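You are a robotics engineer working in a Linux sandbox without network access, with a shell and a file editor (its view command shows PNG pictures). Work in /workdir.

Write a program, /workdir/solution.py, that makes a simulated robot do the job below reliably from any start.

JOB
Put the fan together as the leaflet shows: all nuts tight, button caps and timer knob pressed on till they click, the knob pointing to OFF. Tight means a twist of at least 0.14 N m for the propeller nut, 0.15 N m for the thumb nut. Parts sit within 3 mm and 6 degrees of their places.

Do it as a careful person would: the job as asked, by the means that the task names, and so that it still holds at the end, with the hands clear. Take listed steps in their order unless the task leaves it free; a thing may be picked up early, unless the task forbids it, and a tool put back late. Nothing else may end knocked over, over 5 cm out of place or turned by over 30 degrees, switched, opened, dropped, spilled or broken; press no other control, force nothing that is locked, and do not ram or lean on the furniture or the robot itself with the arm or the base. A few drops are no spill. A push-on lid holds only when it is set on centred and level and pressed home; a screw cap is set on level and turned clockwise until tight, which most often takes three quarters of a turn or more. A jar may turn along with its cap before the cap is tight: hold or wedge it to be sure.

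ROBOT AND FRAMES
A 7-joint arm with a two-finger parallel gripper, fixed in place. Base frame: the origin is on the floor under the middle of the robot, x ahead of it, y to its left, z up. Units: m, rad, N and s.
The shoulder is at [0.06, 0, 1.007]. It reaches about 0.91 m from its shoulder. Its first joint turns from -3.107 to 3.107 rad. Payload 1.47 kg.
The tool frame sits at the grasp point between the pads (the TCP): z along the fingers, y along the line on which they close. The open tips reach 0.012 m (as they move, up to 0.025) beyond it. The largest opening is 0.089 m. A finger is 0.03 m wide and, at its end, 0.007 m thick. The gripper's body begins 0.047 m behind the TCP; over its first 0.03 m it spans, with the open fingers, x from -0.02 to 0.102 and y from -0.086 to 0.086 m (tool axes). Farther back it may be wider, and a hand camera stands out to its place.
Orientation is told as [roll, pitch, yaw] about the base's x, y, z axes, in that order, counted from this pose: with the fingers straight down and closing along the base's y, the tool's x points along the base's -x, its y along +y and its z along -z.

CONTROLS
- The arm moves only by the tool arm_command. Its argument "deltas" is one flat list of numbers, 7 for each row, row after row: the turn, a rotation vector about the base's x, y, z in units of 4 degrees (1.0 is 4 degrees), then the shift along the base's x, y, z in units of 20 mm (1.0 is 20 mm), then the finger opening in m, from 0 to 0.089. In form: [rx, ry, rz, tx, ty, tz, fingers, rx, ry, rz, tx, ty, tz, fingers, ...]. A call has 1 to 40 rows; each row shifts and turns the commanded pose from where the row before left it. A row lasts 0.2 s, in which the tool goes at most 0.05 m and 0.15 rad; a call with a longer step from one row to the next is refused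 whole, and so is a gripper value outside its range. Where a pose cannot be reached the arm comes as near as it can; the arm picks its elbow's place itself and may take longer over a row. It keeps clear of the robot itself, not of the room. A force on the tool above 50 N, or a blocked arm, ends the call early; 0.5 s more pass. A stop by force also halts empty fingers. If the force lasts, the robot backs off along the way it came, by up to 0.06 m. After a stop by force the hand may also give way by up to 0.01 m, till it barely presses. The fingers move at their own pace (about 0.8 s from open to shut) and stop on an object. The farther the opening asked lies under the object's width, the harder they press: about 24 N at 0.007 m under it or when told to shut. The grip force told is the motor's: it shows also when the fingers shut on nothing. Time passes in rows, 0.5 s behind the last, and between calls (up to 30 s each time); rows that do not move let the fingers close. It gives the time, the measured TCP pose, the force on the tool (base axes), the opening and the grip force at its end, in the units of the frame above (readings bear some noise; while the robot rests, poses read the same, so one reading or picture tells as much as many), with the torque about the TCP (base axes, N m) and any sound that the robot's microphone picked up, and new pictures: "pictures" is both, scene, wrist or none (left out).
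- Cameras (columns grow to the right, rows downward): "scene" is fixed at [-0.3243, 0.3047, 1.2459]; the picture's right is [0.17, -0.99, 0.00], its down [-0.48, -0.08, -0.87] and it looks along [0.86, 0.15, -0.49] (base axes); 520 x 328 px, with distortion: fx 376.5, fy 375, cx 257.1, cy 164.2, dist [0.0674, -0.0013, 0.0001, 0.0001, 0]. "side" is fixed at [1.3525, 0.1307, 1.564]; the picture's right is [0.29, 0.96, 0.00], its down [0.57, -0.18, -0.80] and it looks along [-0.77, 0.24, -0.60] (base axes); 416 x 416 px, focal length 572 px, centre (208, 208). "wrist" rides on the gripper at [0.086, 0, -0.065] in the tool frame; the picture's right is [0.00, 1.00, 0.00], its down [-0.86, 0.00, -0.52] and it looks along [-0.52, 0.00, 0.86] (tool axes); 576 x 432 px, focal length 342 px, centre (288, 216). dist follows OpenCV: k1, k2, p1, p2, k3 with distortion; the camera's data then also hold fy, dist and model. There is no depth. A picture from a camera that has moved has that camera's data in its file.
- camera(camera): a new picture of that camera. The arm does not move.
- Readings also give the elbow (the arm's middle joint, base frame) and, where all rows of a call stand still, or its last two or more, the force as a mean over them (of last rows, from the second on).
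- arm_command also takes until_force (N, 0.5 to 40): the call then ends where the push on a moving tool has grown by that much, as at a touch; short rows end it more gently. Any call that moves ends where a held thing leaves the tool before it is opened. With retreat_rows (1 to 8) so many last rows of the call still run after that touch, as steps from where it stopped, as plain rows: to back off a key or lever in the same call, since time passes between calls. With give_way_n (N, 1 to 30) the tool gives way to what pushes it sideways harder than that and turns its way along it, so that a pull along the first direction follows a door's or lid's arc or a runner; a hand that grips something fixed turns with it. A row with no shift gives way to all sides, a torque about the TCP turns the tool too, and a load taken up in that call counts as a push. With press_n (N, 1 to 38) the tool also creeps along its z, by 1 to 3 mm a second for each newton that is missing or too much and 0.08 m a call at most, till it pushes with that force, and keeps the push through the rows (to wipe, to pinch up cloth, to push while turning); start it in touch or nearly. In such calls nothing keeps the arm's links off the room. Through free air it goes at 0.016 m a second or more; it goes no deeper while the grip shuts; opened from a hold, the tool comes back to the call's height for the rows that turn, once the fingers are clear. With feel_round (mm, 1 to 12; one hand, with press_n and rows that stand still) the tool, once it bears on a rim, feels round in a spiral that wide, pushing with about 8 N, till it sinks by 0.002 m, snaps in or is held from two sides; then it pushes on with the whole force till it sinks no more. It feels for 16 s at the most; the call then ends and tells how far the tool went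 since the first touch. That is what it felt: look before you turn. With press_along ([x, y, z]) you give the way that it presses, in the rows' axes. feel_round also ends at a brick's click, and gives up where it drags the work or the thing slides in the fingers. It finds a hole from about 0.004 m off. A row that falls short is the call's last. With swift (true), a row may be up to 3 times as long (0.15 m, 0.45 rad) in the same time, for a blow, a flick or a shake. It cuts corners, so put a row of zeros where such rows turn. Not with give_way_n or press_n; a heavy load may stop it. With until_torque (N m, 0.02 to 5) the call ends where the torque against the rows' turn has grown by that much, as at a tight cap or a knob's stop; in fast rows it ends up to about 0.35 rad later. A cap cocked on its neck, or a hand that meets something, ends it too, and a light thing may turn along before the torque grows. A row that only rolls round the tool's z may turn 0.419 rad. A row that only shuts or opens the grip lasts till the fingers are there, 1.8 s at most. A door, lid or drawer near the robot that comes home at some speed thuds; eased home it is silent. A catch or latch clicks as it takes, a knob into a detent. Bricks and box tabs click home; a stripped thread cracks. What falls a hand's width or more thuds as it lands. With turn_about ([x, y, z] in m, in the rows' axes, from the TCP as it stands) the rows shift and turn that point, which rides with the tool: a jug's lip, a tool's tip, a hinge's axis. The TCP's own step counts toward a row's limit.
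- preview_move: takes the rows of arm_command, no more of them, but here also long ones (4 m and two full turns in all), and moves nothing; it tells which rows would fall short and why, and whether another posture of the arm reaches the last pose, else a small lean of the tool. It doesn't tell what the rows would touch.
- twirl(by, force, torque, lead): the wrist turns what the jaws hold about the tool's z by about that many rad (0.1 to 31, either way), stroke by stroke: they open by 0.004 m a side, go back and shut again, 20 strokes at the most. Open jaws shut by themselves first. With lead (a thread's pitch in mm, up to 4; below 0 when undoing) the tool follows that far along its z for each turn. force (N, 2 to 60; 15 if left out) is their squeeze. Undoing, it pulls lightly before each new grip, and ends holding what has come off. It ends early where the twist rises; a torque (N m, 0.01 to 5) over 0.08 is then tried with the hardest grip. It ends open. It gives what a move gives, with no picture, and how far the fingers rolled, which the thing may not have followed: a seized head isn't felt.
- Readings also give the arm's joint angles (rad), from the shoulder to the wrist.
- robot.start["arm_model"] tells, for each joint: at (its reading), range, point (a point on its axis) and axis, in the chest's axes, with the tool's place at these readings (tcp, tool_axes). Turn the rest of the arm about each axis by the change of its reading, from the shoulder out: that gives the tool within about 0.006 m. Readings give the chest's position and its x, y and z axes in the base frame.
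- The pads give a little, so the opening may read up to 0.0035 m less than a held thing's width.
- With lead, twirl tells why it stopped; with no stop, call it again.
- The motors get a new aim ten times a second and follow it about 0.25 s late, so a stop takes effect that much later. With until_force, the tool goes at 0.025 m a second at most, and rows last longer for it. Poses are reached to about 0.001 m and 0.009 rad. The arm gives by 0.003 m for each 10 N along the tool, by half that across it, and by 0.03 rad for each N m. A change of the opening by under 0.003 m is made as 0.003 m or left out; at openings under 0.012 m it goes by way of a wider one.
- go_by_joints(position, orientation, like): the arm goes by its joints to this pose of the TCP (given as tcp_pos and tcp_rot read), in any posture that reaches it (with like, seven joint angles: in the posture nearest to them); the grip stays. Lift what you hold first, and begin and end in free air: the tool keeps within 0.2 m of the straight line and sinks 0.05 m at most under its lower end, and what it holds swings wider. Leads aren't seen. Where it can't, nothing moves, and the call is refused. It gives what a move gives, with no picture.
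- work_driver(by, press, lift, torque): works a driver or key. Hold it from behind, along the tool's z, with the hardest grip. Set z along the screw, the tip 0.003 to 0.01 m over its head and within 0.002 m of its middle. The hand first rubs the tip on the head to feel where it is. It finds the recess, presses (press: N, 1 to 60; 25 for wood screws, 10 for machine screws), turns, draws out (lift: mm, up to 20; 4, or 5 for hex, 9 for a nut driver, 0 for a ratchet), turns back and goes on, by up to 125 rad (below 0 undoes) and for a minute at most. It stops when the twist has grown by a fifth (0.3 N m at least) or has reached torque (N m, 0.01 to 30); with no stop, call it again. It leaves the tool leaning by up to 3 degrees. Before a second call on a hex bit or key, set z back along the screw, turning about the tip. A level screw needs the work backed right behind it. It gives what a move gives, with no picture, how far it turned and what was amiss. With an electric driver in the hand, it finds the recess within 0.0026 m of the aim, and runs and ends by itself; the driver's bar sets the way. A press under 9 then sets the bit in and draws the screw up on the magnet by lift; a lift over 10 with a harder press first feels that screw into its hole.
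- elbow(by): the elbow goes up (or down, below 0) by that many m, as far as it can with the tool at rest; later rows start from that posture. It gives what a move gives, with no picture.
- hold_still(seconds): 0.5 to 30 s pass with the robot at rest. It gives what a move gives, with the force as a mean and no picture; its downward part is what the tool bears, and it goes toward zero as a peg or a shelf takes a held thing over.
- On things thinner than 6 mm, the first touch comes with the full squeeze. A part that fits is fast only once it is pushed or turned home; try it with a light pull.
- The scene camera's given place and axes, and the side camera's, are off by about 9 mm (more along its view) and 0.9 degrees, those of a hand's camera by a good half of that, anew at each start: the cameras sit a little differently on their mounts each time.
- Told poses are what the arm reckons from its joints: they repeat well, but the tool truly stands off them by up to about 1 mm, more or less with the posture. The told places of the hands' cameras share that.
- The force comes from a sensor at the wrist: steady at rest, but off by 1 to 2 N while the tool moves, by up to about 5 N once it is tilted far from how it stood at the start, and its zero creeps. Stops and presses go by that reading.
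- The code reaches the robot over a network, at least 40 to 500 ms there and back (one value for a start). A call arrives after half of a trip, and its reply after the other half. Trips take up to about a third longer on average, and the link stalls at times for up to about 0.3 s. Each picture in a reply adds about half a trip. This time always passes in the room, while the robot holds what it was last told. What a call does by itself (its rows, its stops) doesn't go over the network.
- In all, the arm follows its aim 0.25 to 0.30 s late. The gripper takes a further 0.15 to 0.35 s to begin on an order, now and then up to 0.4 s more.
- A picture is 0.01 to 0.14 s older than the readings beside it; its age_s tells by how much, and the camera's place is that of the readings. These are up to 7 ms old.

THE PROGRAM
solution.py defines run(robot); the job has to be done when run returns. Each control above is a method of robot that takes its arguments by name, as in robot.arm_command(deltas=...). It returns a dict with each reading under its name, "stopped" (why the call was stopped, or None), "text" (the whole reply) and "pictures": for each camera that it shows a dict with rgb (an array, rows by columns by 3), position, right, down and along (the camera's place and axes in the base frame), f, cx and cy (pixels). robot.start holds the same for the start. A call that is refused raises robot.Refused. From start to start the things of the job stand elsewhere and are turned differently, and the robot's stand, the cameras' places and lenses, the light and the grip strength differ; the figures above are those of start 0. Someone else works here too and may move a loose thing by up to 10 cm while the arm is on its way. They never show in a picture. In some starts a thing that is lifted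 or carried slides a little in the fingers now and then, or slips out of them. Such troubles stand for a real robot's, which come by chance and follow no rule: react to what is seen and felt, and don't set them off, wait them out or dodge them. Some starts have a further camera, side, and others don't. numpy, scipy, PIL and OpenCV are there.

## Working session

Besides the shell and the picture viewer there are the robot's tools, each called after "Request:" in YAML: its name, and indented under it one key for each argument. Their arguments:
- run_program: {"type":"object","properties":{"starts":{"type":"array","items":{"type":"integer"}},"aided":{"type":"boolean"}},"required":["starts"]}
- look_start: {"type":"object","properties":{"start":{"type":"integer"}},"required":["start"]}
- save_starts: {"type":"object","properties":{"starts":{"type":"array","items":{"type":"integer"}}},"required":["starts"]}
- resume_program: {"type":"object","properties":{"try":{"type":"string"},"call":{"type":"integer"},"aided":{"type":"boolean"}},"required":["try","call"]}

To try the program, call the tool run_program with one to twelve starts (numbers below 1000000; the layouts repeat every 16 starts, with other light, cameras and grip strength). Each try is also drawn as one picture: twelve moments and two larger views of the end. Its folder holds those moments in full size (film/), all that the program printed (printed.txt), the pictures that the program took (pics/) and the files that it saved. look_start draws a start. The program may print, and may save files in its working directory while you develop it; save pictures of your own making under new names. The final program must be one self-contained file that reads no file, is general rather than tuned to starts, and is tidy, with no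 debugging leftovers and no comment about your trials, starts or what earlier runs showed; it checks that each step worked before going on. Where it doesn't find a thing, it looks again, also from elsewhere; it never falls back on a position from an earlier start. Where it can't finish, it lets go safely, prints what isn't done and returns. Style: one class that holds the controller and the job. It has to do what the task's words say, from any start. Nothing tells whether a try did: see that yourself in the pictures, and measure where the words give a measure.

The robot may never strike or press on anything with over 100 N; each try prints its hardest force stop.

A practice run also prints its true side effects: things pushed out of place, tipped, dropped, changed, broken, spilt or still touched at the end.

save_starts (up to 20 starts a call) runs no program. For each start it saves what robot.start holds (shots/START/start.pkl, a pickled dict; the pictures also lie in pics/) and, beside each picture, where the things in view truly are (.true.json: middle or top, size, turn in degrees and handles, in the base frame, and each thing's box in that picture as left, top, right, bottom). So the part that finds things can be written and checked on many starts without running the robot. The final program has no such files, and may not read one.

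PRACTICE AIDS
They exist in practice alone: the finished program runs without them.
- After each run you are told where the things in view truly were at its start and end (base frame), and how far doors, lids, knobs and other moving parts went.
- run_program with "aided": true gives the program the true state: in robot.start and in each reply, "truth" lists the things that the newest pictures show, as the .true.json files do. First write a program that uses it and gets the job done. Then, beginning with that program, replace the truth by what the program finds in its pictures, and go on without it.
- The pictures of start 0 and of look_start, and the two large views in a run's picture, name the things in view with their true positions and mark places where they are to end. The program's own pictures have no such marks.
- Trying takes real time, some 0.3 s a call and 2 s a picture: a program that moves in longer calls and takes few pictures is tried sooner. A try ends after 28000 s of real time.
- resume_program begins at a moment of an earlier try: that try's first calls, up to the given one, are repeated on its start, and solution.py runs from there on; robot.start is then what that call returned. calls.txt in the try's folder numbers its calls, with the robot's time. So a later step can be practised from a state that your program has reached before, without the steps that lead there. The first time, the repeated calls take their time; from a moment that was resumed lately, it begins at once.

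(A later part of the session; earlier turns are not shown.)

```bash
cd /workdir && sed -n 1,450p dev/sol.py
```

```text
"""Puts the fan together in the leaflet's order.

Everything is located with the hand camera, by fitting outlines of known size to the edges in its
pictures. The hand's orientation is a heading (the way its camera stands out from the fingers) and
a lean (finger tips towards the camera's side). Hand axes: x to the camera, z up the fingers.
A part's "foot" is the middle of its underside. Units: m, rad, N.
"""

from collections import namedtuple
from contextlib import suppress
from itertools import product

import cv2
import numpy as np
from scipy.optimize import least_squares
from scipy.spatial.transform import Rotation

# Looks: radius and height of the round face, its bore, lower rims (radius, height), colour, and the share of the
# outline that must be seen. Then the room taken up.
Shape = namedtuple("Shape", "radius top bore rims colour proof girth height")
SHAPES = {
    "spacer": Shape(0.0110, 0.0100, 0.0045, [(0.0110, 0)], "dark", 0.6, 0.011, 0.010),
    "propeller": Shape(0.0180, 0.0200, 0.0044, [], "orange", 0.75, 0.068, 0.020),
    "propeller nut": Shape(0.0134, 0.0120, 0, [(0.0140, 0.0004)], "plain", 0.75, 0.014, 0.016),
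    "grille": Shape(0.0198, 0.0280, 0, [], "plain", 0.6, 0.020, 0.035),
    "thumb nut": Shape(0.0121, 0.0220, 0.0029, [(0.0121, 0.0118), (0.0070, 0)], "dark", 0.57, 0.013, 0.022),
    "blue cap": Shape(0.0095, 0.0133, 0, [(0.0095, 0)], "blue", 0.7, 0.010, 0.015),
    "white cap": Shape(0.0095, 0.0133, 0, [(0.0095, 0)], "plain", 0.75, 0.010, 0.015),
    "red cap": Shape(0.0095, 0.0133, 0, [(0.0095, 0)], "red", 0.7, 0.010, 0.015),
    "knob": Shape(0.0163, 0.0170, 0, [(0.0163, 0.0003)], "dark", 0.6, 0.017, 0.018),
    "lamp's smoke cap": Shape(0.0208, 0.0140, 0, [], "plain", 0.6, 0.022, 0.028),
    "lamp's filler cap": Shape(0.0126, 0.0140, 0, [], "brass", 0.6, 0.014, 0.017),
    "lamp's chimney": Shape(0.0290, 0.0400, 0, [], "plain", 0.6, 0.034, 0.127),
}
# Ranges of (red - blue) and (green - the mean of red and blue), as shares of the brightness.
COLOURS = {
    "plain": ((-0.35, 0.45), (-0.12, 0.25)),
    "dark": ((-0.35, 0.45), (-0.12, 0.25)),
    "blue": ((-3.0, -0.45), (-0.5, 0.1)),
    "red": ((0.6, 3.0), (-1.5, -0.3)),
    "orange": ((0.35, 3.0), (-0.28, 0.07)),
    "brass": ((0.6, 3.0), (0.07, 0.5)),
}
# Handling: width in the fingers, how far over its foot the finger tips stay, the foot's height over the
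# housing's top when just set on and when home, and the thread's pitch.
Fitting = namedtuple("Fitting", "width tips on home pitch")
CAP = Fitting(0.019, 0.005, 0.005, 0.004, 0)
FITTINGS = {
    "spacer": Fitting(0.022, 0.0022, -0.037, -0.037, 0),
    "propeller": Fitting(0.036, 0.0135, -0.027, -0.027, 0),
    "propeller nut": Fitting(0.028, 0.004, 0.001, -0.007, 0.00125),
    "grille": Fitting(0.040, 0.016, 0.0, 0.0, 0),
    "thumb nut": Fitting(0.024, 0.011, 0.010, 0.005, 0.0008),
    "blue cap": CAP,
    "white cap": CAP,
    "red cap": CAP,
    "knob": Fitting(0.033, 0.005, 0.005, 0.004, 0),
}
# The leaflet's steps, with places in the housing's frame: origin on the shaft, x towards the panel.
Step = namedtuple("Step", "kind x y")
STEPS = [Step(kind, 0, 0) for kind in ("spacer", "propeller", "propeller nut", "grille")]
STEPS += [Step("thumb nut", x * 0.071, y * 0.071) for x, y in ((-1, -1), (1, 1), (1, -1), (-1, 1))]
STEPS += [Step("blue cap", 0.116, -0.068), Step("white cap", 0.116, -0.033), Step("red cap", 0.116, 0.002),
          Step("knob", 0.116, 0.052)]
# How a loose part rests: the evidence for it, the share of its outline that fits, and its pose.
Rest = namedtuple("Rest", "evidence share tilt turn x y")
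SOCKET = 0.004
TIP_FROM, TIP_TO = -0.3, 1.0
OFF = np.pi / 2
HOUSING_HEIGHT = 0.0655
TABLE_HEIGHT = 0.74
TRAVEL_HEIGHT = 0.145
TIGHT = 0.20
ROUNDS = 6
SLANT = 0.22

CAMERA = np.array([0.086, 0, 0.065])
CAMERA_AXES = np.array([[0, -1, 0], [-0.8556, 0, 0.5176], [-0.5176, 0, -0.8556]]).T
CAMERA_TILT = 0.544
FINGER_ROOM = 0.012
LEANS = (0.0, 0.1, 0.15, 0.2, 0.28, 0.36, 0.44, 0.52, 0.6, 0.68, 0.76, 0.84)
SWINGS = np.arange(-24, 25) * 0.1
UP = np.array([0.0, 0.0, 1.0])


class FanAssembler:
    """The controller and the job. A step that fails raises RuntimeError and is then tried afresh."""

    def __init__(self, robot):
        self.robot = robot
        self.now = robot.start
        self.shoulder = np.add(self.now["chest position"], self.now["arm_model"]["point"][1])
        self.grip = 0.089
        self.sync()
        self.mount = np.zeros(6)
        self.gains = np.ones(3)
        self.table = TABLE_HEIGHT
        self.housing = None
        self.things = []
        self.done = []
        self.load = None
        self.fast = False
        self.blocked = []
        self.searched = []
        self.surveys = 0

    # ------------------------------------------------------------------ the hand

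    @staticmethod
    def wrap(angle, period=2 * np.pi):
        return (angle + period / 2) % period - period / 2

    @staticmethod
    def hand_axes(heading, lean):
        return Rotation.from_euler("ZY", (heading, -lean)).as_matrix()

    @staticmethod
    def tip_length(opening):
        return np.sqrt(0.055 ** 2 - ((opening - 0.018) / 2) ** 2) - 0.030

    def finger_points(self, opening):
        profile = ((0, 0), (0.007, 0), (0.013, 0.01), (0.013, 0.04), (0.025, 0.05), (0.038, 0.061))
        return np.array([(x, opening / 2 + y, z - self.tip_length(opening))
                         for x in (-0.015, 0, 0.015) for y, z in profile])

    def hand_points(self, opening):
        """Points on the underside of fingers, knuckles, body, camera and wrist."""
        body = [(x, y, 0.047) for x in (-0.02, 0.03) for y in (0, 0.026, 0.052)]
        body += [(x, opening / 2 + 0.05, 0.047) for x in (-0.015, 0.015)]
        body += [(x, 0.015, 0.063) for x in (0.05, 0.08, 0.11)]
        body += [(-0.055, 0, 0.083), (-0.055, 0.018, 0.083), (-0.04, 0.035, 0.12), (0, 0.05, 0.12)]
        side = np.vstack([self.finger_points(opening), body])
        return np.vstack([side, side * [1, -1, 1]])

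    def foot_in_hand(self, kind, lean):
        """Where a part's foot lies when it is gripped as planned. A leaning hand grips by its low corner."""
        fitting = FITTINGS[kind]
        back = min(0.03 * lean, 0.012) if kind == "propeller" else min(0.02 * lean, 0.008)
        depth = fitting.tips + (0.015 - back) * np.sin(lean)
        return np.array([-back, 0, -self.tip_length(fitting.width)]) - depth * self.hand_axes(0, lean)[2]

    def outward(self, point):
        return np.arctan2(point[1] - self.shoulder[1], point[0] - self.shoulder[0])

    def spare_reach(self, tcp, axes):
        wrist = (tcp - self.shoulder) @ axes + 0.247 * UP
        return 0.649 - np.hypot(wrist[2], np.hypot(wrist[0], wrist[1]) - 0.076)

    # -------------------------------------------------------------------- moving

    def measured(self):
        turn = Rotation.from_euler("xyz", self.now["tcp_rot"]).as_matrix()
        return np.array(self.now["tcp_pos"], float), turn * [-1, -1, 1]

    def sync(self):
        """Takes the measured pose as the one from which the next rows start."""
        self.tcp, self.axes = self.measured()
        rough = self.outward(self.tcp) - self.now["joint angles"][6]
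        self.heading = rough + self.wrap(np.arctan2(self.axes[1, 0], self.axes[0, 0]) - rough)
        self.lean = np.arcsin(self.axes[2, 0])

    def where(self, offset):
        tcp, axes = self.measured()
        return tcp + axes @ offset

    def pause(self, count=1, grip=None):
        self.grip = self.grip if grip is None else grip
        return [[0] * 6 + [self.grip]] * count

    def path(self, offset, point, heading=None, lean=None):
        """Rows that take the hand's point at offset straight to point, while heading and lean change evenly."""
        start = np.r_[self.tcp + self.axes @ offset, self.heading, self.lean]
        end = np.r_[point, self.heading if heading is None else heading, self.lean if lean is None else lean]
        way, angle = np.linalg.norm((end - start)[:3]), np.linalg.norm((end - start)[3:])
        rolls = way + np.abs(offset[:2]).sum() + abs(end[4]) + np.abs(self.axes[:2, 2]).sum() < 1e-6
        count = max(1, angle / (0.41 if rolls else 0.13), (way + angle * np.linalg.norm(offset)) / 0.047)
        rows = []
        for pose in np.linspace(start, end, int(np.ceil(count)) + 1)[1:]:
            axes = self.hand_axes(*pose[3:])
            tcp = pose[:3] - axes @ offset
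            turn = Rotation.from_matrix(axes @ self.axes.T).as_rotvec()
            rows.append([*turn / np.radians(4), *(tcp - self.tcp) / 0.02, self.grip])
            self.tcp, self.axes = tcp, axes
        self.heading, self.lean = end[3:]
        return rows

    def send(self, rows, **options):
        """Runs the rows and tells whether they were stopped."""
        for first in range(0, len(rows), 40):
            self.now = self.robot.arm_command(deltas=np.ravel(rows[first:first + 40]).astype(float).tolist(), **options)
            self.fast |= "snap" in self.now["text"]
            if self.now["stopped"] or "out of reach" in self.now["text"] or "press_n" in options:
                self.sync()
                break
        return bool(self.now["stopped"])

        self.send(self.pause(2, opening))

    def rise(self):
        """Straight up, till the fingers and their load pass over everything on the table."""
        lowest = self.load["offset"] if self.load else np.array([-0.015, 0, -0.025])
        point = self.tcp + self.axes @ lowest
        if point[2] < self.table + TRAVEL_HEIGHT - 0.012:
            self.send(self.path(lowest, np.r_[point[:2], self.table + TRAVEL_HEIGHT]))

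    def reset_posture(self):
        """The elbow creeps round the shoulder from move to move. This stretches out and brings it back on top."""
        self.sync()
        self.send(self.path(np.zeros(3), self.tcp + 0.06 * UP))
        outward = float(self.outward(self.tcp))
        position = self.shoulder + 0.6 * self.hand_axes(outward, 0)[:, 0]
        position[2] = self.table + TRAVEL_HEIGHT + 0.1
        try:
            self.now = self.robot.go_by_joints(position=position.tolist(), orientation=[0, 0, outward - np.pi],
                                               like=[outward, 0.4, 0, 1.6, 0, 1.2, 0])
        except self.robot.Refused as refusal:
            print(refusal)

    def travel(self, offset, point, heading, lean):
        """Goes there through free air. If the arm keeps falling short, it goes by way of the outward heading."""
        self.rise()
        for attempt in range(3):
            rows = []
            if attempt == 2:
                rows += self.path(np.zeros(3), self.tcp, self.outward(self.tcp))
                rows += self.path(offset, point, self.outward(point), lean)
            stopped = self.send(rows + self.path(offset, point, heading, lean) + self.pause())
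            joints, cramped = np.abs(self.now["joint angles"]), "robot's body" in self.now["text"]
            if stopped and (attempt == 2 or not cramped):
                raise RuntimeError(self.now["stopped"])
            if attempt < 2 and (cramped or joints[0] > 2.4 or joints[2] > 1.6):
                self.reset_posture()
            elif np.linalg.norm(self.measured()[0] + self.hand_axes(heading, lean) @ offset - point) < 0.005:
                break
            self.sync()

    def hover(self, offset, point, heading, lean):
        self.travel(offset, np.r_[point[:2], self.table + TRAVEL_HEIGHT], heading, lean)

    def descend(self, offset, point, heading=None, lean=None):
        """Lines up over point and goes down to it, or to the first touch. Gives the height left over."""
        over = np.r_[point[:2], (self.tcp + self.axes @ offset)[2]]
        self.send(self.path(offset, over, heading, lean) + self.path(offset, point), until_force=4)
        return self.where(offset)[2] - point[2]

    def press(self, force, slant=0.0, **options):
        """Presses down. The arm gives outwards under load; a slant towards the robot makes up for that."""
        way = -UP - slant * self.hand_axes(self.outward(self.tcp), 0)[:, 0]
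        self.send(self.pause(12), press_n=force, press_along=way.tolist(), **options)

    # ------------------------------------------------------------------ outlines

    @staticmethod
    def circle(x, y, z, radius, count):
        """An outline has a row for each point: its place and its tangent."""
        angles = (np.arange(count) + 0.5) * 2 * np.pi / count
        c, s, one = np.cos(angles), np.sin(angles), np.ones(count)
        return np.c_[x + radius * c, y + radius * s, z * one, -s, c, 0 * one]

    @staticmethod
    def line(start, end, z, count):
        start, end = np.r_[start, z], np.r_[end, z]
        points = start + np.linspace(0.03, 0.97, count)[:, None] * (end - start)
        return np.c_[points, np.tile((end - start) / np.linalg.norm(end - start), (count, 1))]

    @staticmethod
    def placed(outline, pose):
        c, s = np.cos(pose[3]), np.sin(pose[3])
        turn = np.array([[c, s, 0], [-s, c, 0], [0, 0, 1]])
        return np.c_[outline[:, :3] @ turn + pose[:3], outline[:, 3:] @ turn]

    def housing_outline(self):
        corners = [(0.090, -0.085), (0.142, -0.085), (0.142, 0.085), (0.090, 0.085)]
        pieces = [self.line(corners[i - 1], corners[i], 0.0006, 14 if i % 2 else 40) for i in range(4)]
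        pieces += [self.circle(0.116 + 0.0215 * np.cos(a), 0.052 + 0.0215 * np.sin(a), 0.0006, 0.0015, 6)
                   for a in np.arange(8) * np.pi / 4]
        pieces += [self.line((-0.075, y), (0.085, y), 0, 24) for y in (-0.09, 0.09)]
        pieces.append(self.line((-0.09, -0.075), (-0.09, 0.075), 0, 24))
        covered = any(step.kind == "grille" for step in self.done)
        return np.vstack(pieces + [self.grille_outline() if covered else self.circle(0, 0, 0, 0.0737, 72)])

    def grille_outline(self):
        side = np.vstack([self.line((-0.07, 0.085), (0.07, 0.085), 0.004, 20),
                          self.circle(0.071, 0.071, 0.004, 0.0035, 12)])
        return np.vstack([self.placed(side, (0, 0, 0, k * np.pi / 2)) for k in range(4)]
                         + [self.circle(0, 0, 0.028, 0.0198, 32)])

    def face_outline(self, shape, scale=1.0):
        return np.vstack([self.circle(0, 0, 0, scale * radius, count)
                          for radius, count in ((shape.radius, 48), (shape.bore, 24)) if radius])

    def part_outline(self, kind, view, pose, close):
        """A part's edges about its foot. From afar only its face shows, or of a dark part only its silhouette."""
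        if kind == "grille":
            return self.grille_outline()
        shape = SHAPES[kind]
        eye = (view["origin"] - pose[:3]) @ self.hand_axes(pose[3], 0)
        face = self.circle(0, 0, shape.top, shape.radius, 48)
        if shape.colour == "dark" and not close:
            face = face[face[:, :2] @ eye[:2] < shape.radius ** 2]
        pieces = [face] + ([self.circle(0, 0, shape.top, shape.bore, 24)] if shape.bore else [])
        above = [(shape.radius, shape.top)]
        for radius, height in shape.rims if close or shape.colour == "dark" else []:
            rim = self.circle(0, 0, height, radius, 48)
            for girth, level in above:
                crossing = rim[:, :3] + (eye - rim[:, :3]) * (level - height) / (eye[2] - height)
                rim = rim[np.linalg.norm(crossing[:, :2], axis=1) > girth]
            pieces.append(rim)
            above.append((radius, height))
        return np.vstack(pieces)

    # ------------------------------------------------------------------ pictures

    def look(self):
        self.sync()
        return self.make_view(self.robot.camera(camera="wrist")["pictures"]["wrist"], self.now["opening"])

    def look_at(self, point, heading, lean, distance):
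        self.travel(CAMERA + distance * CAMERA_AXES[:, 2], point, heading, lean)
        return self.look()

    def make_view(self, picture, opening):
        image = cv2.GaussianBlur(picture["rgb"].astype(np.float32), (0, 0), 0.7)
        view = dict(image=image, f=picture["f"], middle=np.array([picture["cx"], picture["cy"]]),
                    grain=max(np.median(np.linalg.norm(image[:, 1:] - image[:, :-1], axis=2)), 0.5),
                    origin=np.array(picture["position"], float), free=np.zeros(image.shape[:2], np.uint8),
                    axes=np.array([picture["right"], picture["down"], picture["along"]], float).T)
        view["free"][3:-3, 3:-3] = 1
        finger = np.vstack([self.finger_points(opening - 0.005), [(0.015, opening / 2 - 0.0025, 0.04)]])
        for side in (-1, 1):
            points = (finger * [1.05, side, 1.04] - CAMERA) @ CAMERA_AXES @ view["axes"].T + view["origin"]
            self.hide(view, self.project(view, points))
        return view

    @staticmethod
    def hide(view, pixels):
        cv2.fillConvexPoly(view["free"], cv2.convexHull(np.clip(pixels, -2e4, 2e4).astype(np.int32)), 0)

    def camera_pose(self, view, mount=None):
        mount = self.mount if mount is None else mount
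        return view["origin"] + view["axes"] @ mount[:3], view["axes"] @ cv2.Rodrigues(mount[3:])[0]

    def project(self, view, points, mount=None):
        origin, axes = self.camera_pose(view, mount)
        local = (points - origin) @ axes
        return local[..., :2] / np.maximum(local[..., 2:], 1e-3) * view["f"] + view["middle"]

    @staticmethod
    def sample(image, pixels):
        pixels = np.clip(pixels, -10, 4000).astype(np.float32)
        if pixels.ndim == 2:
            return cv2.remap(image, pixels[None], None, cv2.INTER_LINEAR)[0]
        return cv2.remap(image, pixels, None, cv2.INTER_LINEAR)

    def edge_map(self, view, centre, half, step, sharp=False):
        """Edge directions (as doubled angles) on the level plane round centre, as if seen from above.
        With sharp, smooth shading does not count."""
        ticks = np.arange(-round(half / step), round(half / step) + 1) * step
        grid = np.dstack([*np.meshgrid(ticks, ticks), np.zeros((len(ticks),) * 2)]) + centre
        pixels = self.project(view, grid)
        shrink = step * view["f"] / np.linalg.norm(view["origin"] - centre)
        image = cv2.GaussianBlur(view["image"], (0, 0), 0.5 * shrink) if shrink > 1.3 else view["image"]
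        image = self.sample(image, pixels)
        gx, gy = (cv2.Sobel(image, cv2.CV_32F, *order, scale=1 / 8) for order in ((1, 0), (0, 1)))
        xx, yy, xy = (gx * gx).sum(2), (gy * gy).sum(2), (gx * gy).sum(2)
        weight = self.sample(view["free"], pixels) / (xx + yy + np.float32(1.5 * view["grain"]) ** 2)
        if sharp:
            weight *= 1 - cv2.morphologyEx(xx + yy, cv2.MORPH_OPEN, np.ones((5, 5))) / (xx + yy + 1e-6)
        return dict(grid=grid, step=step, cos=(xx - yy) * weight, sin=2 * xy * weight)

    @staticmethod
    def match(edge_map, outline):
        """How well the edges follow the outline, for every place of its origin (1 is perfect)."""
        cells = np.round(outline[:, :2] / edge_map["step"]).astype(int)
        half = np.abs(cells).max()
        tx, ty = outline[:, 3], outline[:, 4]
        total = 0
        for name, value in (("cos", ty * ty - tx * tx), ("sin", -2 * tx * ty)):
            kernel = np.zeros((2 * half + 1,) * 2, np.float32)
            np.add.at(kernel, (cells[:, 1] + half, cells[:, 0] + half), value)
            total = total + cv2.filter2D(edge_map[name], -1, kernel, borderType=cv2.BORDER_CONSTANT)
        return total / len(outline)

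    def search(self, view, outline, pose, span, turns=(0.0,), step=0.002):
        """The best pose of a mostly flat outline within span of the given pose."""
        level = np.median(outline[:, 2])
        outline = outline[np.abs(outline[:, 2] - level) < 0.005]
        size = np.linalg.norm(outline[:, :2], axis=1).max()
        edge_map = self.edge_map(view, pose[:3] + level * UP, span + size + 3 * step, step)
        near = np.linalg.norm(edge_map["grid"][..., :2] - pose[:2], axis=2) <= span
        scores = near * np.array([self.match(edge_map, self.placed(outline, (0, 0, 0, pose[3] + turn)))
                                  for turn in turns])
        turn, *cell = np.unravel_index(scores.argmax(), scores.shape)
        return np.r_[edge_map["grid"][tuple(cell)][:2], pose[2], pose[3] + turns[turn]]

    def edges(self, view, outline, reach):
        """The strongest edge within reach pixels of each outline point: place, normal, found, in sight."""
        pixels = self.project(view, outline[:, :3])
        along = self.project(view, outline[:, :3] + 1e-4 * outline[:, 3:]) - pixels
        along /= np.linalg.norm(along, axis=1, keepdims=True) + 1e-9
        normal = along[:, ::-1] * [1, -1]
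        offsets = np.arange(-reach - 1, reach + 1.01, 0.25)
        across = pixels[:, None] + offsets[None, :, None] * normal[:, None]
        profile = sum(self.sample(view["image"], across + k * along[:, None]) for k in (-1, 0, 1)) / 3
        slope = np.linalg.norm(profile[:, 4:] - profile[:, :-4], axis=2)
        peak, height, index = slope.argmax(1), slope.max(1), np.arange(slope.shape[1])
        weight = np.maximum(slope - 0.6 * height[:, None], 0) * (np.abs(index - peak[:, None]) < 6)
        shift = weight @ offsets[2:-2] / (weight.sum(1) + 1e-9)
        seen = self.sample(view["free"], pixels) > 0
        found = seen & (peak > 1) & (peak < len(index) - 2) & (height > 1.5 * view["grain"])
        return pixels + shift[:, None] * normal, normal, found, seen

    def fit(self, view, model, values, leeway, reaches=(4, 2.5, 2), least=0.7):
        """Moves model(values) onto the picture's edges. Gives the values and the share of the outline that fits,
        out of what is in sight but out of no less than the share least of the whole."""
        start = values = np.array(values, float)
        leeway = np.array(leeway, float)
        for reach in reaches:
            target, normal, found, seen = self.edges(view, model(values), reach)

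            def misses(v):
                return ((self.project(view, model(v)[:, :3]) - target) * normal).sum(1)

            miss = misses(values)
            slopes = np.array([(misses(values + 0.01 * d) - miss) * 100 for d in np.diag(leeway)]).T
            for _ in range(4):
                weight = found / (1 + (miss / (0.2 * reach)) ** 2)
                change = np.linalg.solve(slopes.T * weight @ slopes + np.eye(len(values)),
                                         slopes.T @ (weight * miss) + (values - start) / leeway)
                values, miss = values - change * leeway, miss - slopes @ change
        pixel = np.linalg.norm(model(values)[:, :3] - view["origin"], axis=1) / view["f"]
        good = found & (np.abs(miss) < np.maximum(0.8, 0.0004 / pixel))
        return values, good.sum() / max(seen.sum(), least * len(seen))

    def fit_pose(self, view, outline, pose, leeway, **options):
        return self.fit(view, lambda values: self.placed(outline, values), pose, leeway, **options)

    def fit_part(self, kind, view, pose, close):
        leeway = (0.002, 0.002, 1e-5, 0.03 if kind == "grille" else 1e-5)
        return self.fit_pose(view, self.part_outline(kind, view, pose, close), pose, leeway)

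    # --------------------------------------------------------------- the housing

    def on_housing(self, x, y, z=0.0):
        return self.placed(np.array([[x, y, z, 0, 0, 0]]), self.housing)[0, :3]

    def in_housing_frame(self, point):
        return (np.asarray(point[:2]) - self.housing[:2]) @ self.hand_axes(self.housing[3], 0)[:2, :2]
```

```bash
cd /workdir && sed -n 450,880p dev/sol.py
```

```text
    def teal_spot(self):
        """Where the largest teal patch of the scene camera's picture lies, as a list of one place or none."""
        picture = self.robot.camera(camera="scene")["pictures"]["scene"]
        hsv = cv2.cvtColor(cv2.GaussianBlur(picture["rgb"], (0, 0), 1.2), cv2.COLOR_RGB2HSV)
        mask = cv2.morphologyEx(cv2.inRange(hsv, (78, 90, 35), (100, 255, 255)), cv2.MORPH_CLOSE, np.ones((5, 5)))
        count, _, stats, middles = cv2.connectedComponentsWithStats(mask)
        if count < 2:
            return []
        pixel = (middles[1 + stats[1:, 4].argmax()] - [picture["cx"], picture["cy"]]) / picture["f"]
        ray = np.r_[pixel, 1] @ np.array([picture["right"], picture["down"], picture["along"]])
        spot = picture["position"] + ray * (self.table + 0.05 - picture["position"][2]) / min(ray[2], -0.05)
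        return [spot[:2]] if np.linalg.norm(spot - self.shoulder) < 1.0 else []

    def find_housing(self):
        """Looks down from high up: where it was last seen or seems to be, then all round."""
        spots = [] if self.housing is None else [self.housing[:2]]
        spots += self.teal_spot()
        spots += [self.shoulder[:2] + 0.58 * np.array([np.cos(a), np.sin(a)]) for a in np.arange(0, 2.2, 0.35)]
        outline = self.housing_outline()
        for spot in spots:
            pose = np.r_[spot, self.table + HOUSING_HEIGHT, 0]
            view = self.look_at(pose[:3], self.outward(spot), CAMERA_TILT, 0.31)
            pose = self.search(view, outline, pose, 0.16, np.arange(-np.pi, np.pi, 0.05), 0.003)
            pose, share = self.fit_pose(view, outline, pose, (0.01, 0.01, 0.01, 0.05), reaches=(6, 4, 2.5, 2))
            if share > 0.6:
                self.housing = pose
                return view
        raise RuntimeError("the fan housing was not found")

    def calibrate(self, first_view):
        """Views the housing from several sides. That tells its pose and how the camera sits on the hand."""
        views = [first_view]
        for x, swing, lean, distance in ((0.0, 1.6, 0.1, 0.24), (0.09, 0.8, 0.3, 0.17), (0.03, 0, CAMERA_TILT, 0.22),
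                                         (0.09, -0.8, 0.3, 0.17), (0.02, -1.6, 0.1, 0.24)):
            point = self.on_housing(x, 0)
            views.append(self.look_at(point, self.outward(point) + swing, lean, distance))
        self.solve_mount(views)

    def solve_mount(self, views):
        outline = self.housing_outline()
        poses, marks = [], []
        for view in views:
            pose = self.search(view, outline, self.housing, 0.025, (-0.025, 0, 0.025))
            pose, share = self.fit_pose(view, outline, pose, (0.01, 0.01, 0.01, 0.05),
                                        reaches=(6, 4, 2.5, 2), least=0.4)
            if share > 0.55:
                poses.append(pose)
                marks.append((view, *self.edges(view, self.placed(outline, pose), 2)[:3]))
        if len(marks) < len(views) - 1:
            raise RuntimeError("the views of the housing do not agree")

        def misses(values):
            points = self.placed(outline, values[6:10])[:, :3]
            return np.concatenate([((self.project(view, points + play, values[:6]) - target) * normal).sum(1)[found]
                                   for play, (view, target, normal, found) in zip(values[10:].reshape(-1, 3), marks)])

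        values = prior = np.r_[np.zeros(6), np.median(poses, axis=0), np.zeros(3 * len(marks))]
        leeway = np.r_[[0.004] * 3, [0.008] * 3, [1] * 4, [0.0004] * 3 * len(marks)]
        weight = 1.0
        for scale in (3, 1, 0.4, 0.4):
            values = least_squares(lambda v: np.r_[weight * misses(v), (v - prior) / leeway], values,
                                   x_scale=0.001, max_nfev=4).x
            weight = 1 / np.sqrt(1 + (misses(values) / scale) ** 2)
        self.mount, self.housing = values[:6], values[6:10]
        self.table = self.housing[2] - HOUSING_HEIGHT

    def track_housing(self, view):
        """Follows a small shift of the housing. Tells whether the view shows it clearly."""
        outline = self.housing_outline()
        starts = (self.housing, self.search(view, outline, self.housing, 0.015, (-0.03, 0, 0.03)))
        fits = [self.fit_pose(view, outline, start, (0.002, 0.002, 1e-5, 0.01), least=0.2) for start in starts]
        pose, share = max(fits, key=lambda result: result[1])
        if share > 0.55:
            self.housing = pose
        return share > 0.55

    def check_housing(self):
        """Brings the housing's pose up to date from straight above it."""
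        for _ in range(2):
            point = self.on_housing(0.03, 0)
            if self.track_housing(self.look_at(point, self.outward(point), CAMERA_TILT, 0.22)):
                return
            self.find_housing()
            self.housing[2] = self.table + HOUSING_HEIGHT
        raise RuntimeError("the fan housing is not seen clearly")

    # ----------------------------------------------------------- the loose parts

    def balance_colours(self, views):
        """The table in front of the housing is grey. That tells the colour cast of the light and the camera."""
        points = np.array([self.on_housing(x, y, -HOUSING_HEIGHT)
                           for x in np.arange(0, 0.35, 0.01) for y in np.arange(-0.22, -0.11, 0.01)])
        colours = []
        for view in views:
            pixels = self.project(view, points)
            colours.append(self.sample(view["image"], pixels)[self.sample(view["free"], pixels) > 0])
        grey = np.median(np.vstack(colours), axis=0) + 1
        self.gains = grey.mean() / grey

    def face(self, kind, view, pose, shares):
        """The colour of a part's round face at each of these shares of its radius."""
        shape = SHAPES[kind]
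        rings = np.multiply.outer(shares, self.circle(0, 0, 0, shape.radius, 180)[:, :3]) + pose[:3] + shape.top * UP
        return self.gains * np.median(self.sample(view["image"], self.project(view, rings)), axis=1) + 1

    def pointer(self, view, pose):
        """The direction of the knob's white line, or None if the face shows no such line."""
        middle = pose[:3] + SHAPES["knob"].top * UP
        spokes = self.circle(0, 0, 0, 1, 90)[:, None]
        across = np.arange(-8, 9)[:, None] * 0.0005
        strips = [middle + radius * spokes[..., :3] + across * spokes[..., 3:] for radius in np.arange(4, 14) * 0.001]
        light = np.log(np.mean([self.sample(view["image"], self.project(view, strip)) for strip in strips], axis=3) + 5)
        ridge = np.median(light[..., 5:-5] - np.maximum(light[..., :-10], light[..., 10:]), axis=0)
        spoke, side = np.unravel_index(ridge.argmax(), ridge.shape)
        if ridge.max() < 0.2:
            return None
        sides = np.vstack([self.line((-0.006, y), (0.006, y), 0, 24) for y in (-0.0016, 0.0016)])
        reach = 0.0014 * view["f"] / np.linalg.norm(middle - view["origin"])
        x, y, _, *tangent = spokes[spoke, 0]
        bar = np.r_[middle + 0.009 * np.array([x, y, 0]) + across[side + 5] * tangent, np.arctan2(y, x)]
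        return self.fit_pose(view, sides, bar, (0.001, 0.001, 1e-5, 0.2), reaches=[reach] * 3)[0][3]

    def turn_of_grille(self, view, pose):
        return self.search(view, self.grille_outline(), pose, 0.004, np.arange(-0.8, 0.8, 0.04))

    def has_colour(self, kind, view, pose):
        for red, green, blue in self.face(kind, view, pose, (0.6, 0.82)):
            tints = np.array([red - blue, green - (red + blue) / 2]) * 3 / (red + green + blue)
            if not all(low < tint < high for tint, (low, high) in zip(tints, COLOURS[SHAPES[kind].colour])):
                return False
        return True

    def looks_like(self, kind, view, pose):
        """Whether a loose part has its colour, the knob its line and a thumb nut its dark bore."""
        if not self.has_colour(kind, view, pose):
            return False
        if kind == "thumb nut":
            bore, head = self.face(kind, view, pose, (0.08, 0.6)).mean(axis=1)
            return bore < 0.85 * head
        return kind != "knob" or self.pointer(view, pose) is not None

    def on_open_table(self, view, point):
        """Whether point lies between the table's edge and the leaflet, neither under the housing nor hidden by it."""
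        origin = view["origin"]
        crossing = origin + (point - origin) * (origin[2] - self.housing[2]) / (origin[2] - point[2])
        places = np.array([self.in_housing_frame(p) for p in (point, crossing)])
        return -0.29 < places[0, 1] < 0.125 and (np.abs(places - [0.0275, 0]) > [0.1175, 0.09]).any(axis=1).all()

    def sightings(self, view, centre, span):
        """The loose things that a view shows on the table within span of centre."""
        origin, level = self.camera_pose(view)[0], self.table + 0.018
        edge_map = self.edge_map(view, np.r_[centre[:2], level], span + 0.02, 0.001)
        found = []
        for kind, shape in SHAPES.items():
            scale = (origin[2] - level) / (origin[2] - self.table - shape.top)
            score = self.match(edge_map, self.face_outline(shape, scale))
            peaks = (score > (0.45 if shape.colour == "dark" else 0.65)) & (score == cv2.dilate(score, np.ones((5, 5))))
            for point, share in zip(origin + (edge_map["grid"][peaks] - origin) / scale, score[peaks]):
                pose = np.r_[point[:2], self.table, 0]
                if not (self.on_open_table(view, point) and self.looks_like(kind, view, pose)):
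                    continue
                if kind == "grille":
                    pose = self.turn_of_grille(view, pose)
                if kind in FITTINGS:
                    pose, share = self.fit_part(kind, view, pose, close=False)
                if share > shape.proof:
                    found.append(dict(kind=kind, pose=pose, score=share, range=np.linalg.norm(point - origin)))
        kept = []
        for thing in sorted(found, key=lambda thing: (thing["kind"] != "grille", -thing["score"])):
            if not any(self.overlap(thing, other) for other in kept):
                kept.append(thing)
        return kept

    @staticmethod
    def overlap(thing, other):
        girth = max(0.08 if t["kind"] == "grille" else SHAPES[t["kind"]].girth for t in (thing, other))
        return np.linalg.norm(thing["pose"][:2] - other["pose"][:2]) < girth

    def note(self, view, centre, span):
        """Adds a view's sightings to the things known, and gives those that it showed."""
        seen = []
        for thing in self.sightings(view, centre, span):
            for known in self.things:
                if known["kind"] == thing["kind"] and np.linalg.norm((known["pose"] - thing["pose"])[:2]) < 0.016:
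                    known["score"] += thing["score"]
                    if thing["range"] < max(known["range"], 0.28):
                        known.update(pose=thing["pose"], range=thing["range"])
                    seen.append(known)
                    break
            else:
                self.things.append(thing)
                seen.append(thing)
        return seen

    def forget(self, thing):
        self.things = [other for other in self.things if other is not thing]

    def survey(self):
        """Looks over the table round the housing, each time from other sides. Gives the views and their middles."""
        swing = (0.0, 0.7, -0.7)[self.surveys % 3]
        self.surveys += 1
        self.things, views = [], []
        self.set_grip(0.089)
        for x, y in ((0.29, -0.05), (0.19, -0.19), (0.0, -0.19), (-0.18, -0.15), (-0.19, 0.02)):
            point = self.on_housing(x, y, -HOUSING_HEIGHT)
            views.append((self.look_at(point, self.outward(point) + swing, CAMERA_TILT, 0.32), point))
        self.balance_colours([view for view, _ in views])
        for view, point in views:
            self.note(view, point, 0.22)
        return views

    # -------------------------------------------------------------- fallen parts

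    @staticmethod
    def drums(kind):
        """A small round part as a stack of cylinders from its top down: radius, lower and upper end."""
        shape = SHAPES[kind]
        return np.c_[shape.rims, [shape.top] + [height for _, height in shape.rims[:-1]]]

    def resting_height(self, kind, tilt):
        """How high the middle of a part's top cylinder lies over the table when the part is tipped by tilt."""
        drums = self.drums(kind)
        ends = np.c_[drums[:, 1], np.r_[SHAPES[kind].height, drums[1:, 2]]] - drums[0, 1:].mean()
        return (drums[:, :1] * np.sin(tilt) - ends * np.cos(tilt)).max()

    def resting_outline(self, kind, view, spot, tilt, turn):
        """The edges in sight of a part whose top is tipped by tilt towards turn, cast on the level of spot."""
        drums, bore, axes = self.drums(kind), SHAPES[kind].bore, self.hand_axes(turn, -tilt)
        origin = self.camera_pose(view)[0]
        foot = np.r_[spot[:2], self.table + self.resting_height(kind, tilt)] - drums[0, 1:].mean() * axes[:, 2]
        eye = (origin - foot) @ axes
        side = np.array([-eye[1], eye[0]]) / np.hypot(*eye[:2])
        rings = [(radius, z) for radius, *ends in drums for z in ends] + [(bore or SOCKET, 0), (bore, drums[0, 2])]
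        points = np.vstack([self.circle(0, 0, z, radius, int(4000 * radius)) for radius, z in rings if radius]
                           + [(*way * radius * side, z, 0, 0, 1) for radius, low, high in drums for way in (-1, 1)
                              for z in np.arange(low + 0.001, high, 0.001)])
        rays = points[:, None, :3] + np.arange(1, 40, 2)[:, None] * 0.001 * eye / np.linalg.norm(eye)
        across, along = np.hypot(rays[..., :1], rays[..., 1:2]), rays[..., 2:]
        inside = (across < drums[:, 0] - 2e-4) & (along > drums[:, 1]) & (along < drums[:, 2])
        points = points[~inside.any(axis=(1, 2))]
        rays = np.array([points[:, :3], points[:, :3] + 1e-4 * points[:, 3:]]) @ axes.T + foot - origin
        cast, ahead = origin + rays * (spot[2] - origin[2]) / rays[..., 2:]
        outline = np.c_[cast - spot, (ahead - cast) / (np.linalg.norm(ahead - cast, axis=1, keepdims=True) + 1e-12)]
        return outline[np.unique(np.round(outline[:, :2] / 0.0014), axis=0, return_index=True)[1]]

    def best_rest(self, kind, views, spot, span, turns):
        """The way of resting near spot that explains most of the views' edges."""
        spot = np.r_[spot[:2], self.table + 0.011]
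        maps = [self.edge_map(view, spot, span + 0.03, 0.001, sharp=True) for view in views]
        grid, rests = maps[0]["grid"][30:-30, 30:-30], []
        ways = [(tilt, turn) for tilt in (1.17, np.pi / 2) for turn in np.arange(turns) * 2 * np.pi / turns]
        for tilt, turn in ways + [(0.0, 0.0)] + [(np.pi, 0.0)] * (kind != "spacer"):
            outlines = [self.resting_outline(kind, view, spot, tilt, turn) for view in views]
            counts = [len(outline) for outline in outlines]
            shares = np.average(list(map(self.match, maps, outlines)), axis=0, weights=counts)[30:-30, 30:-30]
            cell = np.unravel_index(shares.argmax(), shares.shape)
            rests.append(Rest((shares[cell] - 0.42) * np.mean(counts), shares[cell], tilt, turn, *grid[cell][:2]))
        return max(rests)

    def rests_in_colour(self, kind, view, rest):
        pose = np.array([rest.x, rest.y, self.table + self.resting_height(kind, rest.tilt) - SHAPES[kind].top])
        too_light = SHAPES[kind].colour == "dark" and self.face(kind, view, pose, (0.6,)).mean() > 110
        return self.has_colour(kind, view, pose) and not too_light

    def suspects(self, kind, views):
        """The spots where the survey's views show something like the part in any position, the likeliest first."""
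        taken, rests = [], []
        for x, y, turn, *halves, radius, top in self.obstacles(kinds=[step.kind for step in STEPS[len(self.done):]]):
            rim = self.circle(0, 0, 0, radius, 16)
            rim[:, :2] += np.sign(rim[:, :2]) * halves
            taken.append(np.vstack([self.placed(rim, (x, y, z, turn))[:, :3] for z in (self.table, top)]))
        for view, centre in views:
            for corners in taken:
                self.hide(view, self.project(view, corners))
            for shift in np.mgrid[-0.15:0.2:0.1, -0.15:0.2:0.1].reshape(2, -1).T:
                rest = self.best_rest(kind, [view], centre[:2] + shift, 0.05, 24)
                if (rest.share > 0.42 and self.rests_in_colour(kind, view, rest)
                        and self.on_open_table(view, np.array([rest.x, rest.y, self.table + 0.02]))):
                    rests.append(rest)
        spots = []
        for rest in sorted(rests, reverse=True):
            if len(spots) < 3 and all(np.linalg.norm(spot - rest[-2:]) > 0.012 for spot in spots + self.searched):
                spots.append(np.array(rest[-2:]))
        self.searched += spots
        return spots

    def look_round(self, point):
        """Views of a point from above and from two sides."""
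        self.set_grip(0.089)
        return [self.look_at(point, self.outward(point) + swing, lean, distance)
                for swing, lean, distance in ((0, CAMERA_TILT, 0.235), (0.8, 0.05, 0.26), (-0.8, 0.05, 0.26))]

    def search_fan(self, kind):
        """Looks for a part that has fallen onto the fan and rests there face up, at whatever height."""
        shape, middle = SHAPES[kind], self.on_housing(0.03, 0)
        views, finds = self.look_round(middle), []
        places = np.array([self.seat(step, 0)[:2] for step in STEPS])
        for height in np.arange(-0.02, 0.035, 0.002):
            maps = [self.edge_map(view, middle + (height + shape.top) * UP, 0.15, 0.001) for view in views]
            spots = maps[0]["grid"][..., :2]
            shares = np.mean([self.match(edge_map, self.face_outline(shape)) for edge_map in maps], axis=0)
            shares *= np.linalg.norm(spots[:, :, None] - places, axis=3).min(axis=2) > 0.005
            finds.append((shares.max(), *spots.reshape(-1, 2)[shares.argmax()], middle[2] + height, 0))
        share, pose = max(finds)[0], np.array(max(finds)[1:])
        if share > 0.6 and self.looks_like(kind, views[0], pose):
            pose = self.turn_of_grille(views[0], pose) if kind == "grille" else pose
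            self.things.append(dict(kind=kind, pose=pose, score=share, range=1, doubts=1, on_fan=True))

    def study(self, kind, spot, span):
        """Tells how the part rests at a spot of the table, or None."""
        point = np.r_[spot, self.table]
        views = self.look_round(point)
        views = views[:1] + [view for view in views[1:] if self.on_open_table(view, point)]
        rest = self.best_rest(kind, views, spot, span, 48)
        in_colour = np.mean([self.rests_in_colour(kind, view, rest) for view in views]) >= 0.5
        return rest if rest.share > 0.45 and in_colour else None

    def low_offset(self, kind, lean):
        """The point of the table under the finger tips' middle when they all but touch it."""
        depth = 0.0015 + 0.015 * abs(np.sin(lean))
        return -self.tip_length(FITTINGS[kind].width) * UP - depth * self.hand_axes(0, lean)[2]

    def turn_up(self, kind, rest):
        """Grips a fallen part across its axis, tips it up by leaning the hand, and sets it down in the clear.
        One that lies awkwardly is only moved there. Gives the new spot and the way that its top was left to lean."""
        foot = np.array([rest.x, rest.y, self.table])
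        thing, outward = dict(kind=kind, pose=np.r_[foot, 0]), self.outward(foot)
        blocks, choices = self.obstacles(thing), []
        for lean in (TIP_FROM, 0.0, 0.2, 0.4):
            turns = rest.turn + np.array([0] if lean == TIP_FROM else [0, np.pi])
            swings = SWINGS if rest.tilt > 3 else self.wrap(turns - outward)
            rooms = self.room(kind, foot, lean, outward + swings, blocks, self.low_offset(kind, lean))
            merits = np.minimum(rooms, 0.008) - (abs(swings) > 2.5) - 0.0005 * abs(swings) - 0.01 * (lean + 0.3)
            choices.append((merits.max(), outward + swings[merits.argmax()], lean))
        merit, heading, lean = max(choices)
        offset = self.low_offset(kind, lean)
        if merit < -0.5:
            raise RuntimeError(f"the fallen {kind} is out of reach")
        self.hover_open(kind, foot, heading, lean)
        self.descend(offset, foot, heading, lean)
        self.send(self.shut_on(kind) + self.pause())
        if not self.holds(kind):
            self.let_go(kind)
            return foot[:2], None
        turn = 0 if rest.tilt > 3 else rest.turn - heading
        self.load = dict(kind=kind, offset=offset, lean=lean, heading=heading, source=thing)
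        lean = TIP_TO if lean == TIP_FROM else lean
        offset, choices = self.low_offset(kind, lean), []
        spots = [self.on_housing(x, y, -HOUSING_HEIGHT) for x in np.arange(-0.1, 0.33, 0.02) for y in (-0.15, -0.19)]
        for spot in spots:
            headings = self.outward(spot) + np.array([-1.4, 1.4])
            merits = np.minimum(self.room(kind, spot, lean, headings, blocks, offset), 0.03)
            choices.append((merits.max() - 0.02 * np.linalg.norm(spot - foot), headings[merits.argmax()], *spot))
        _, heading, *spot = max(choices)
        self.hover(offset, spot, heading, lean)
        if self.descend(offset, np.array(spot), heading, lean) > 0.015:
            raise RuntimeError(f"the {kind} could not be set down")
        self.let_go(kind)
        self.rise()
        return np.array(spot[:2]), heading + turn

    def stand_up(self, kind, spot):
        """Turns the part at spot until it stands upright. Tells whether it does.
        The two ends of a lying cylinder look alike, so the way it was last set down decides which is its top."""
        towards = None
        for attempt in range(8):
            rest = self.study(kind, spot, 0.045 if attempt else 0.015)
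            if rest is None:
                break
            if rest.tilt == 0:
                pose = np.array([rest.x, rest.y, self.table, 0])
                self.things.append(dict(kind=kind, pose=pose, score=1, range=1, studied=True))
                return True
            if towards is not None and len(SHAPES[kind].rims) == 1 and np.cos(rest.turn - towards) < 0:
                rest = rest._replace(turn=rest.turn + np.pi)
            spot, towards = self.turn_up(kind, rest)
        return False

    # ------------------------------------------------------------------ planning

    def obstacles(self, but=None, kinds=SHAPES):
        """Upright blocks with round corners: x, y, turn, half length, half width, corner radius, top."""
        blocks = [(*self.on_housing(0.0275, 0)[:2], self.housing[3], 0.103, 0.076, 0.015, self.housing[2])]
        for step in STEPS[3:]:
            shape = SHAPES[step.kind]
            girth, top = (shape.girth, shape.height + FITTINGS[step.kind].home) if step in self.done else (0.003, 0.018)
            if step is not but and (step in self.done or step.kind != "grille"):
                blocks.append((*self.on_housing(step.x, step.y)[:2], 0, 0, 0, girth, self.housing[2] + top))
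        for thing in (thing for thing in self.things if thing["kind"] in kinds and "on_fan" not in thing):
            x, y, z, turn = thing["pose"]
            if not (isinstance(but, dict) and np.linalg.norm(but["pose"][:2] - (x, y)) < 0.015):
                blocks.append((x, y, 0, 0, 0, SHAPES[thing["kind"]].girth, z + SHAPES[thing["kind"]].height))
                if thing["kind"] == "grille":
                    blocks.append((x, y, turn, 0.075, 0.075, 0.01, z + 0.014))
        return np.array(blocks)

    def room(self, kind, foot, lean, headings, blocks, offset=None):
        """For each heading, the room round the open hand when it is at a part; -1 where the arm does not reach."""
        offset = self.foot_in_hand(kind, lean) if offset is None else offset
        points = self.hand_points(FITTINGS[kind].width + FINGER_ROOM)
        c, s = np.cos(blocks[:, 2]), np.sin(blocks[:, 2])
        rooms = []
        for heading in headings:
            axes = self.hand_axes(heading, lean)
            tcp = foot - axes @ offset
            raised = tcp + (self.table + TRAVEL_HEIGHT - foot[2]) * UP
            x, y, z = (tcp + points @ axes.T).T[:, :, None]
            dx, dy = x - blocks[:, 0], y - blocks[:, 1]
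            beside = np.hypot(np.maximum(np.abs(dx * c + dy * s) - blocks[:, 3], 0),
                              np.maximum(np.abs(dy * c - dx * s) - blocks[:, 4], 0)) - blocks[:, 5]
            reaches = self.spare_reach(tcp, axes) > 0.008 and self.spare_reach(raised, axes) > 0.002
            rooms.append(np.maximum(beside, z - blocks[:, 6]).min() if reaches else -1.0)
        return np.array(rooms)

    def seat(self, step, height):
        return self.on_housing(step.x, step.y, height)

    def sweep(self, step, lean):
        """The headings, from the outward one to either side, that the hand can take at a step's place."""
        foot = self.seat(step, FITTINGS[step.kind].home)
        headings = self.outward(foot) + SWINGS
        in_well = foot[2] < self.housing[2] - 0.001
        clear = self.room(step.kind, foot, lean, headings, self.obstacles(step)) > (-0.5 if in_well else 0)
        runs = np.cumsum(~clear)
        return headings[clear & (runs == np.bincount(runs, clear).argmax())]

    def working_lean(self, step):
        """The lean that gives long strokes at a step's place. An upright hand rolls fastest."""
        return max(LEANS, key=lambda lean: len(self.sweep(step, lean)) * (1.1 - lean if lean else 2))
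```

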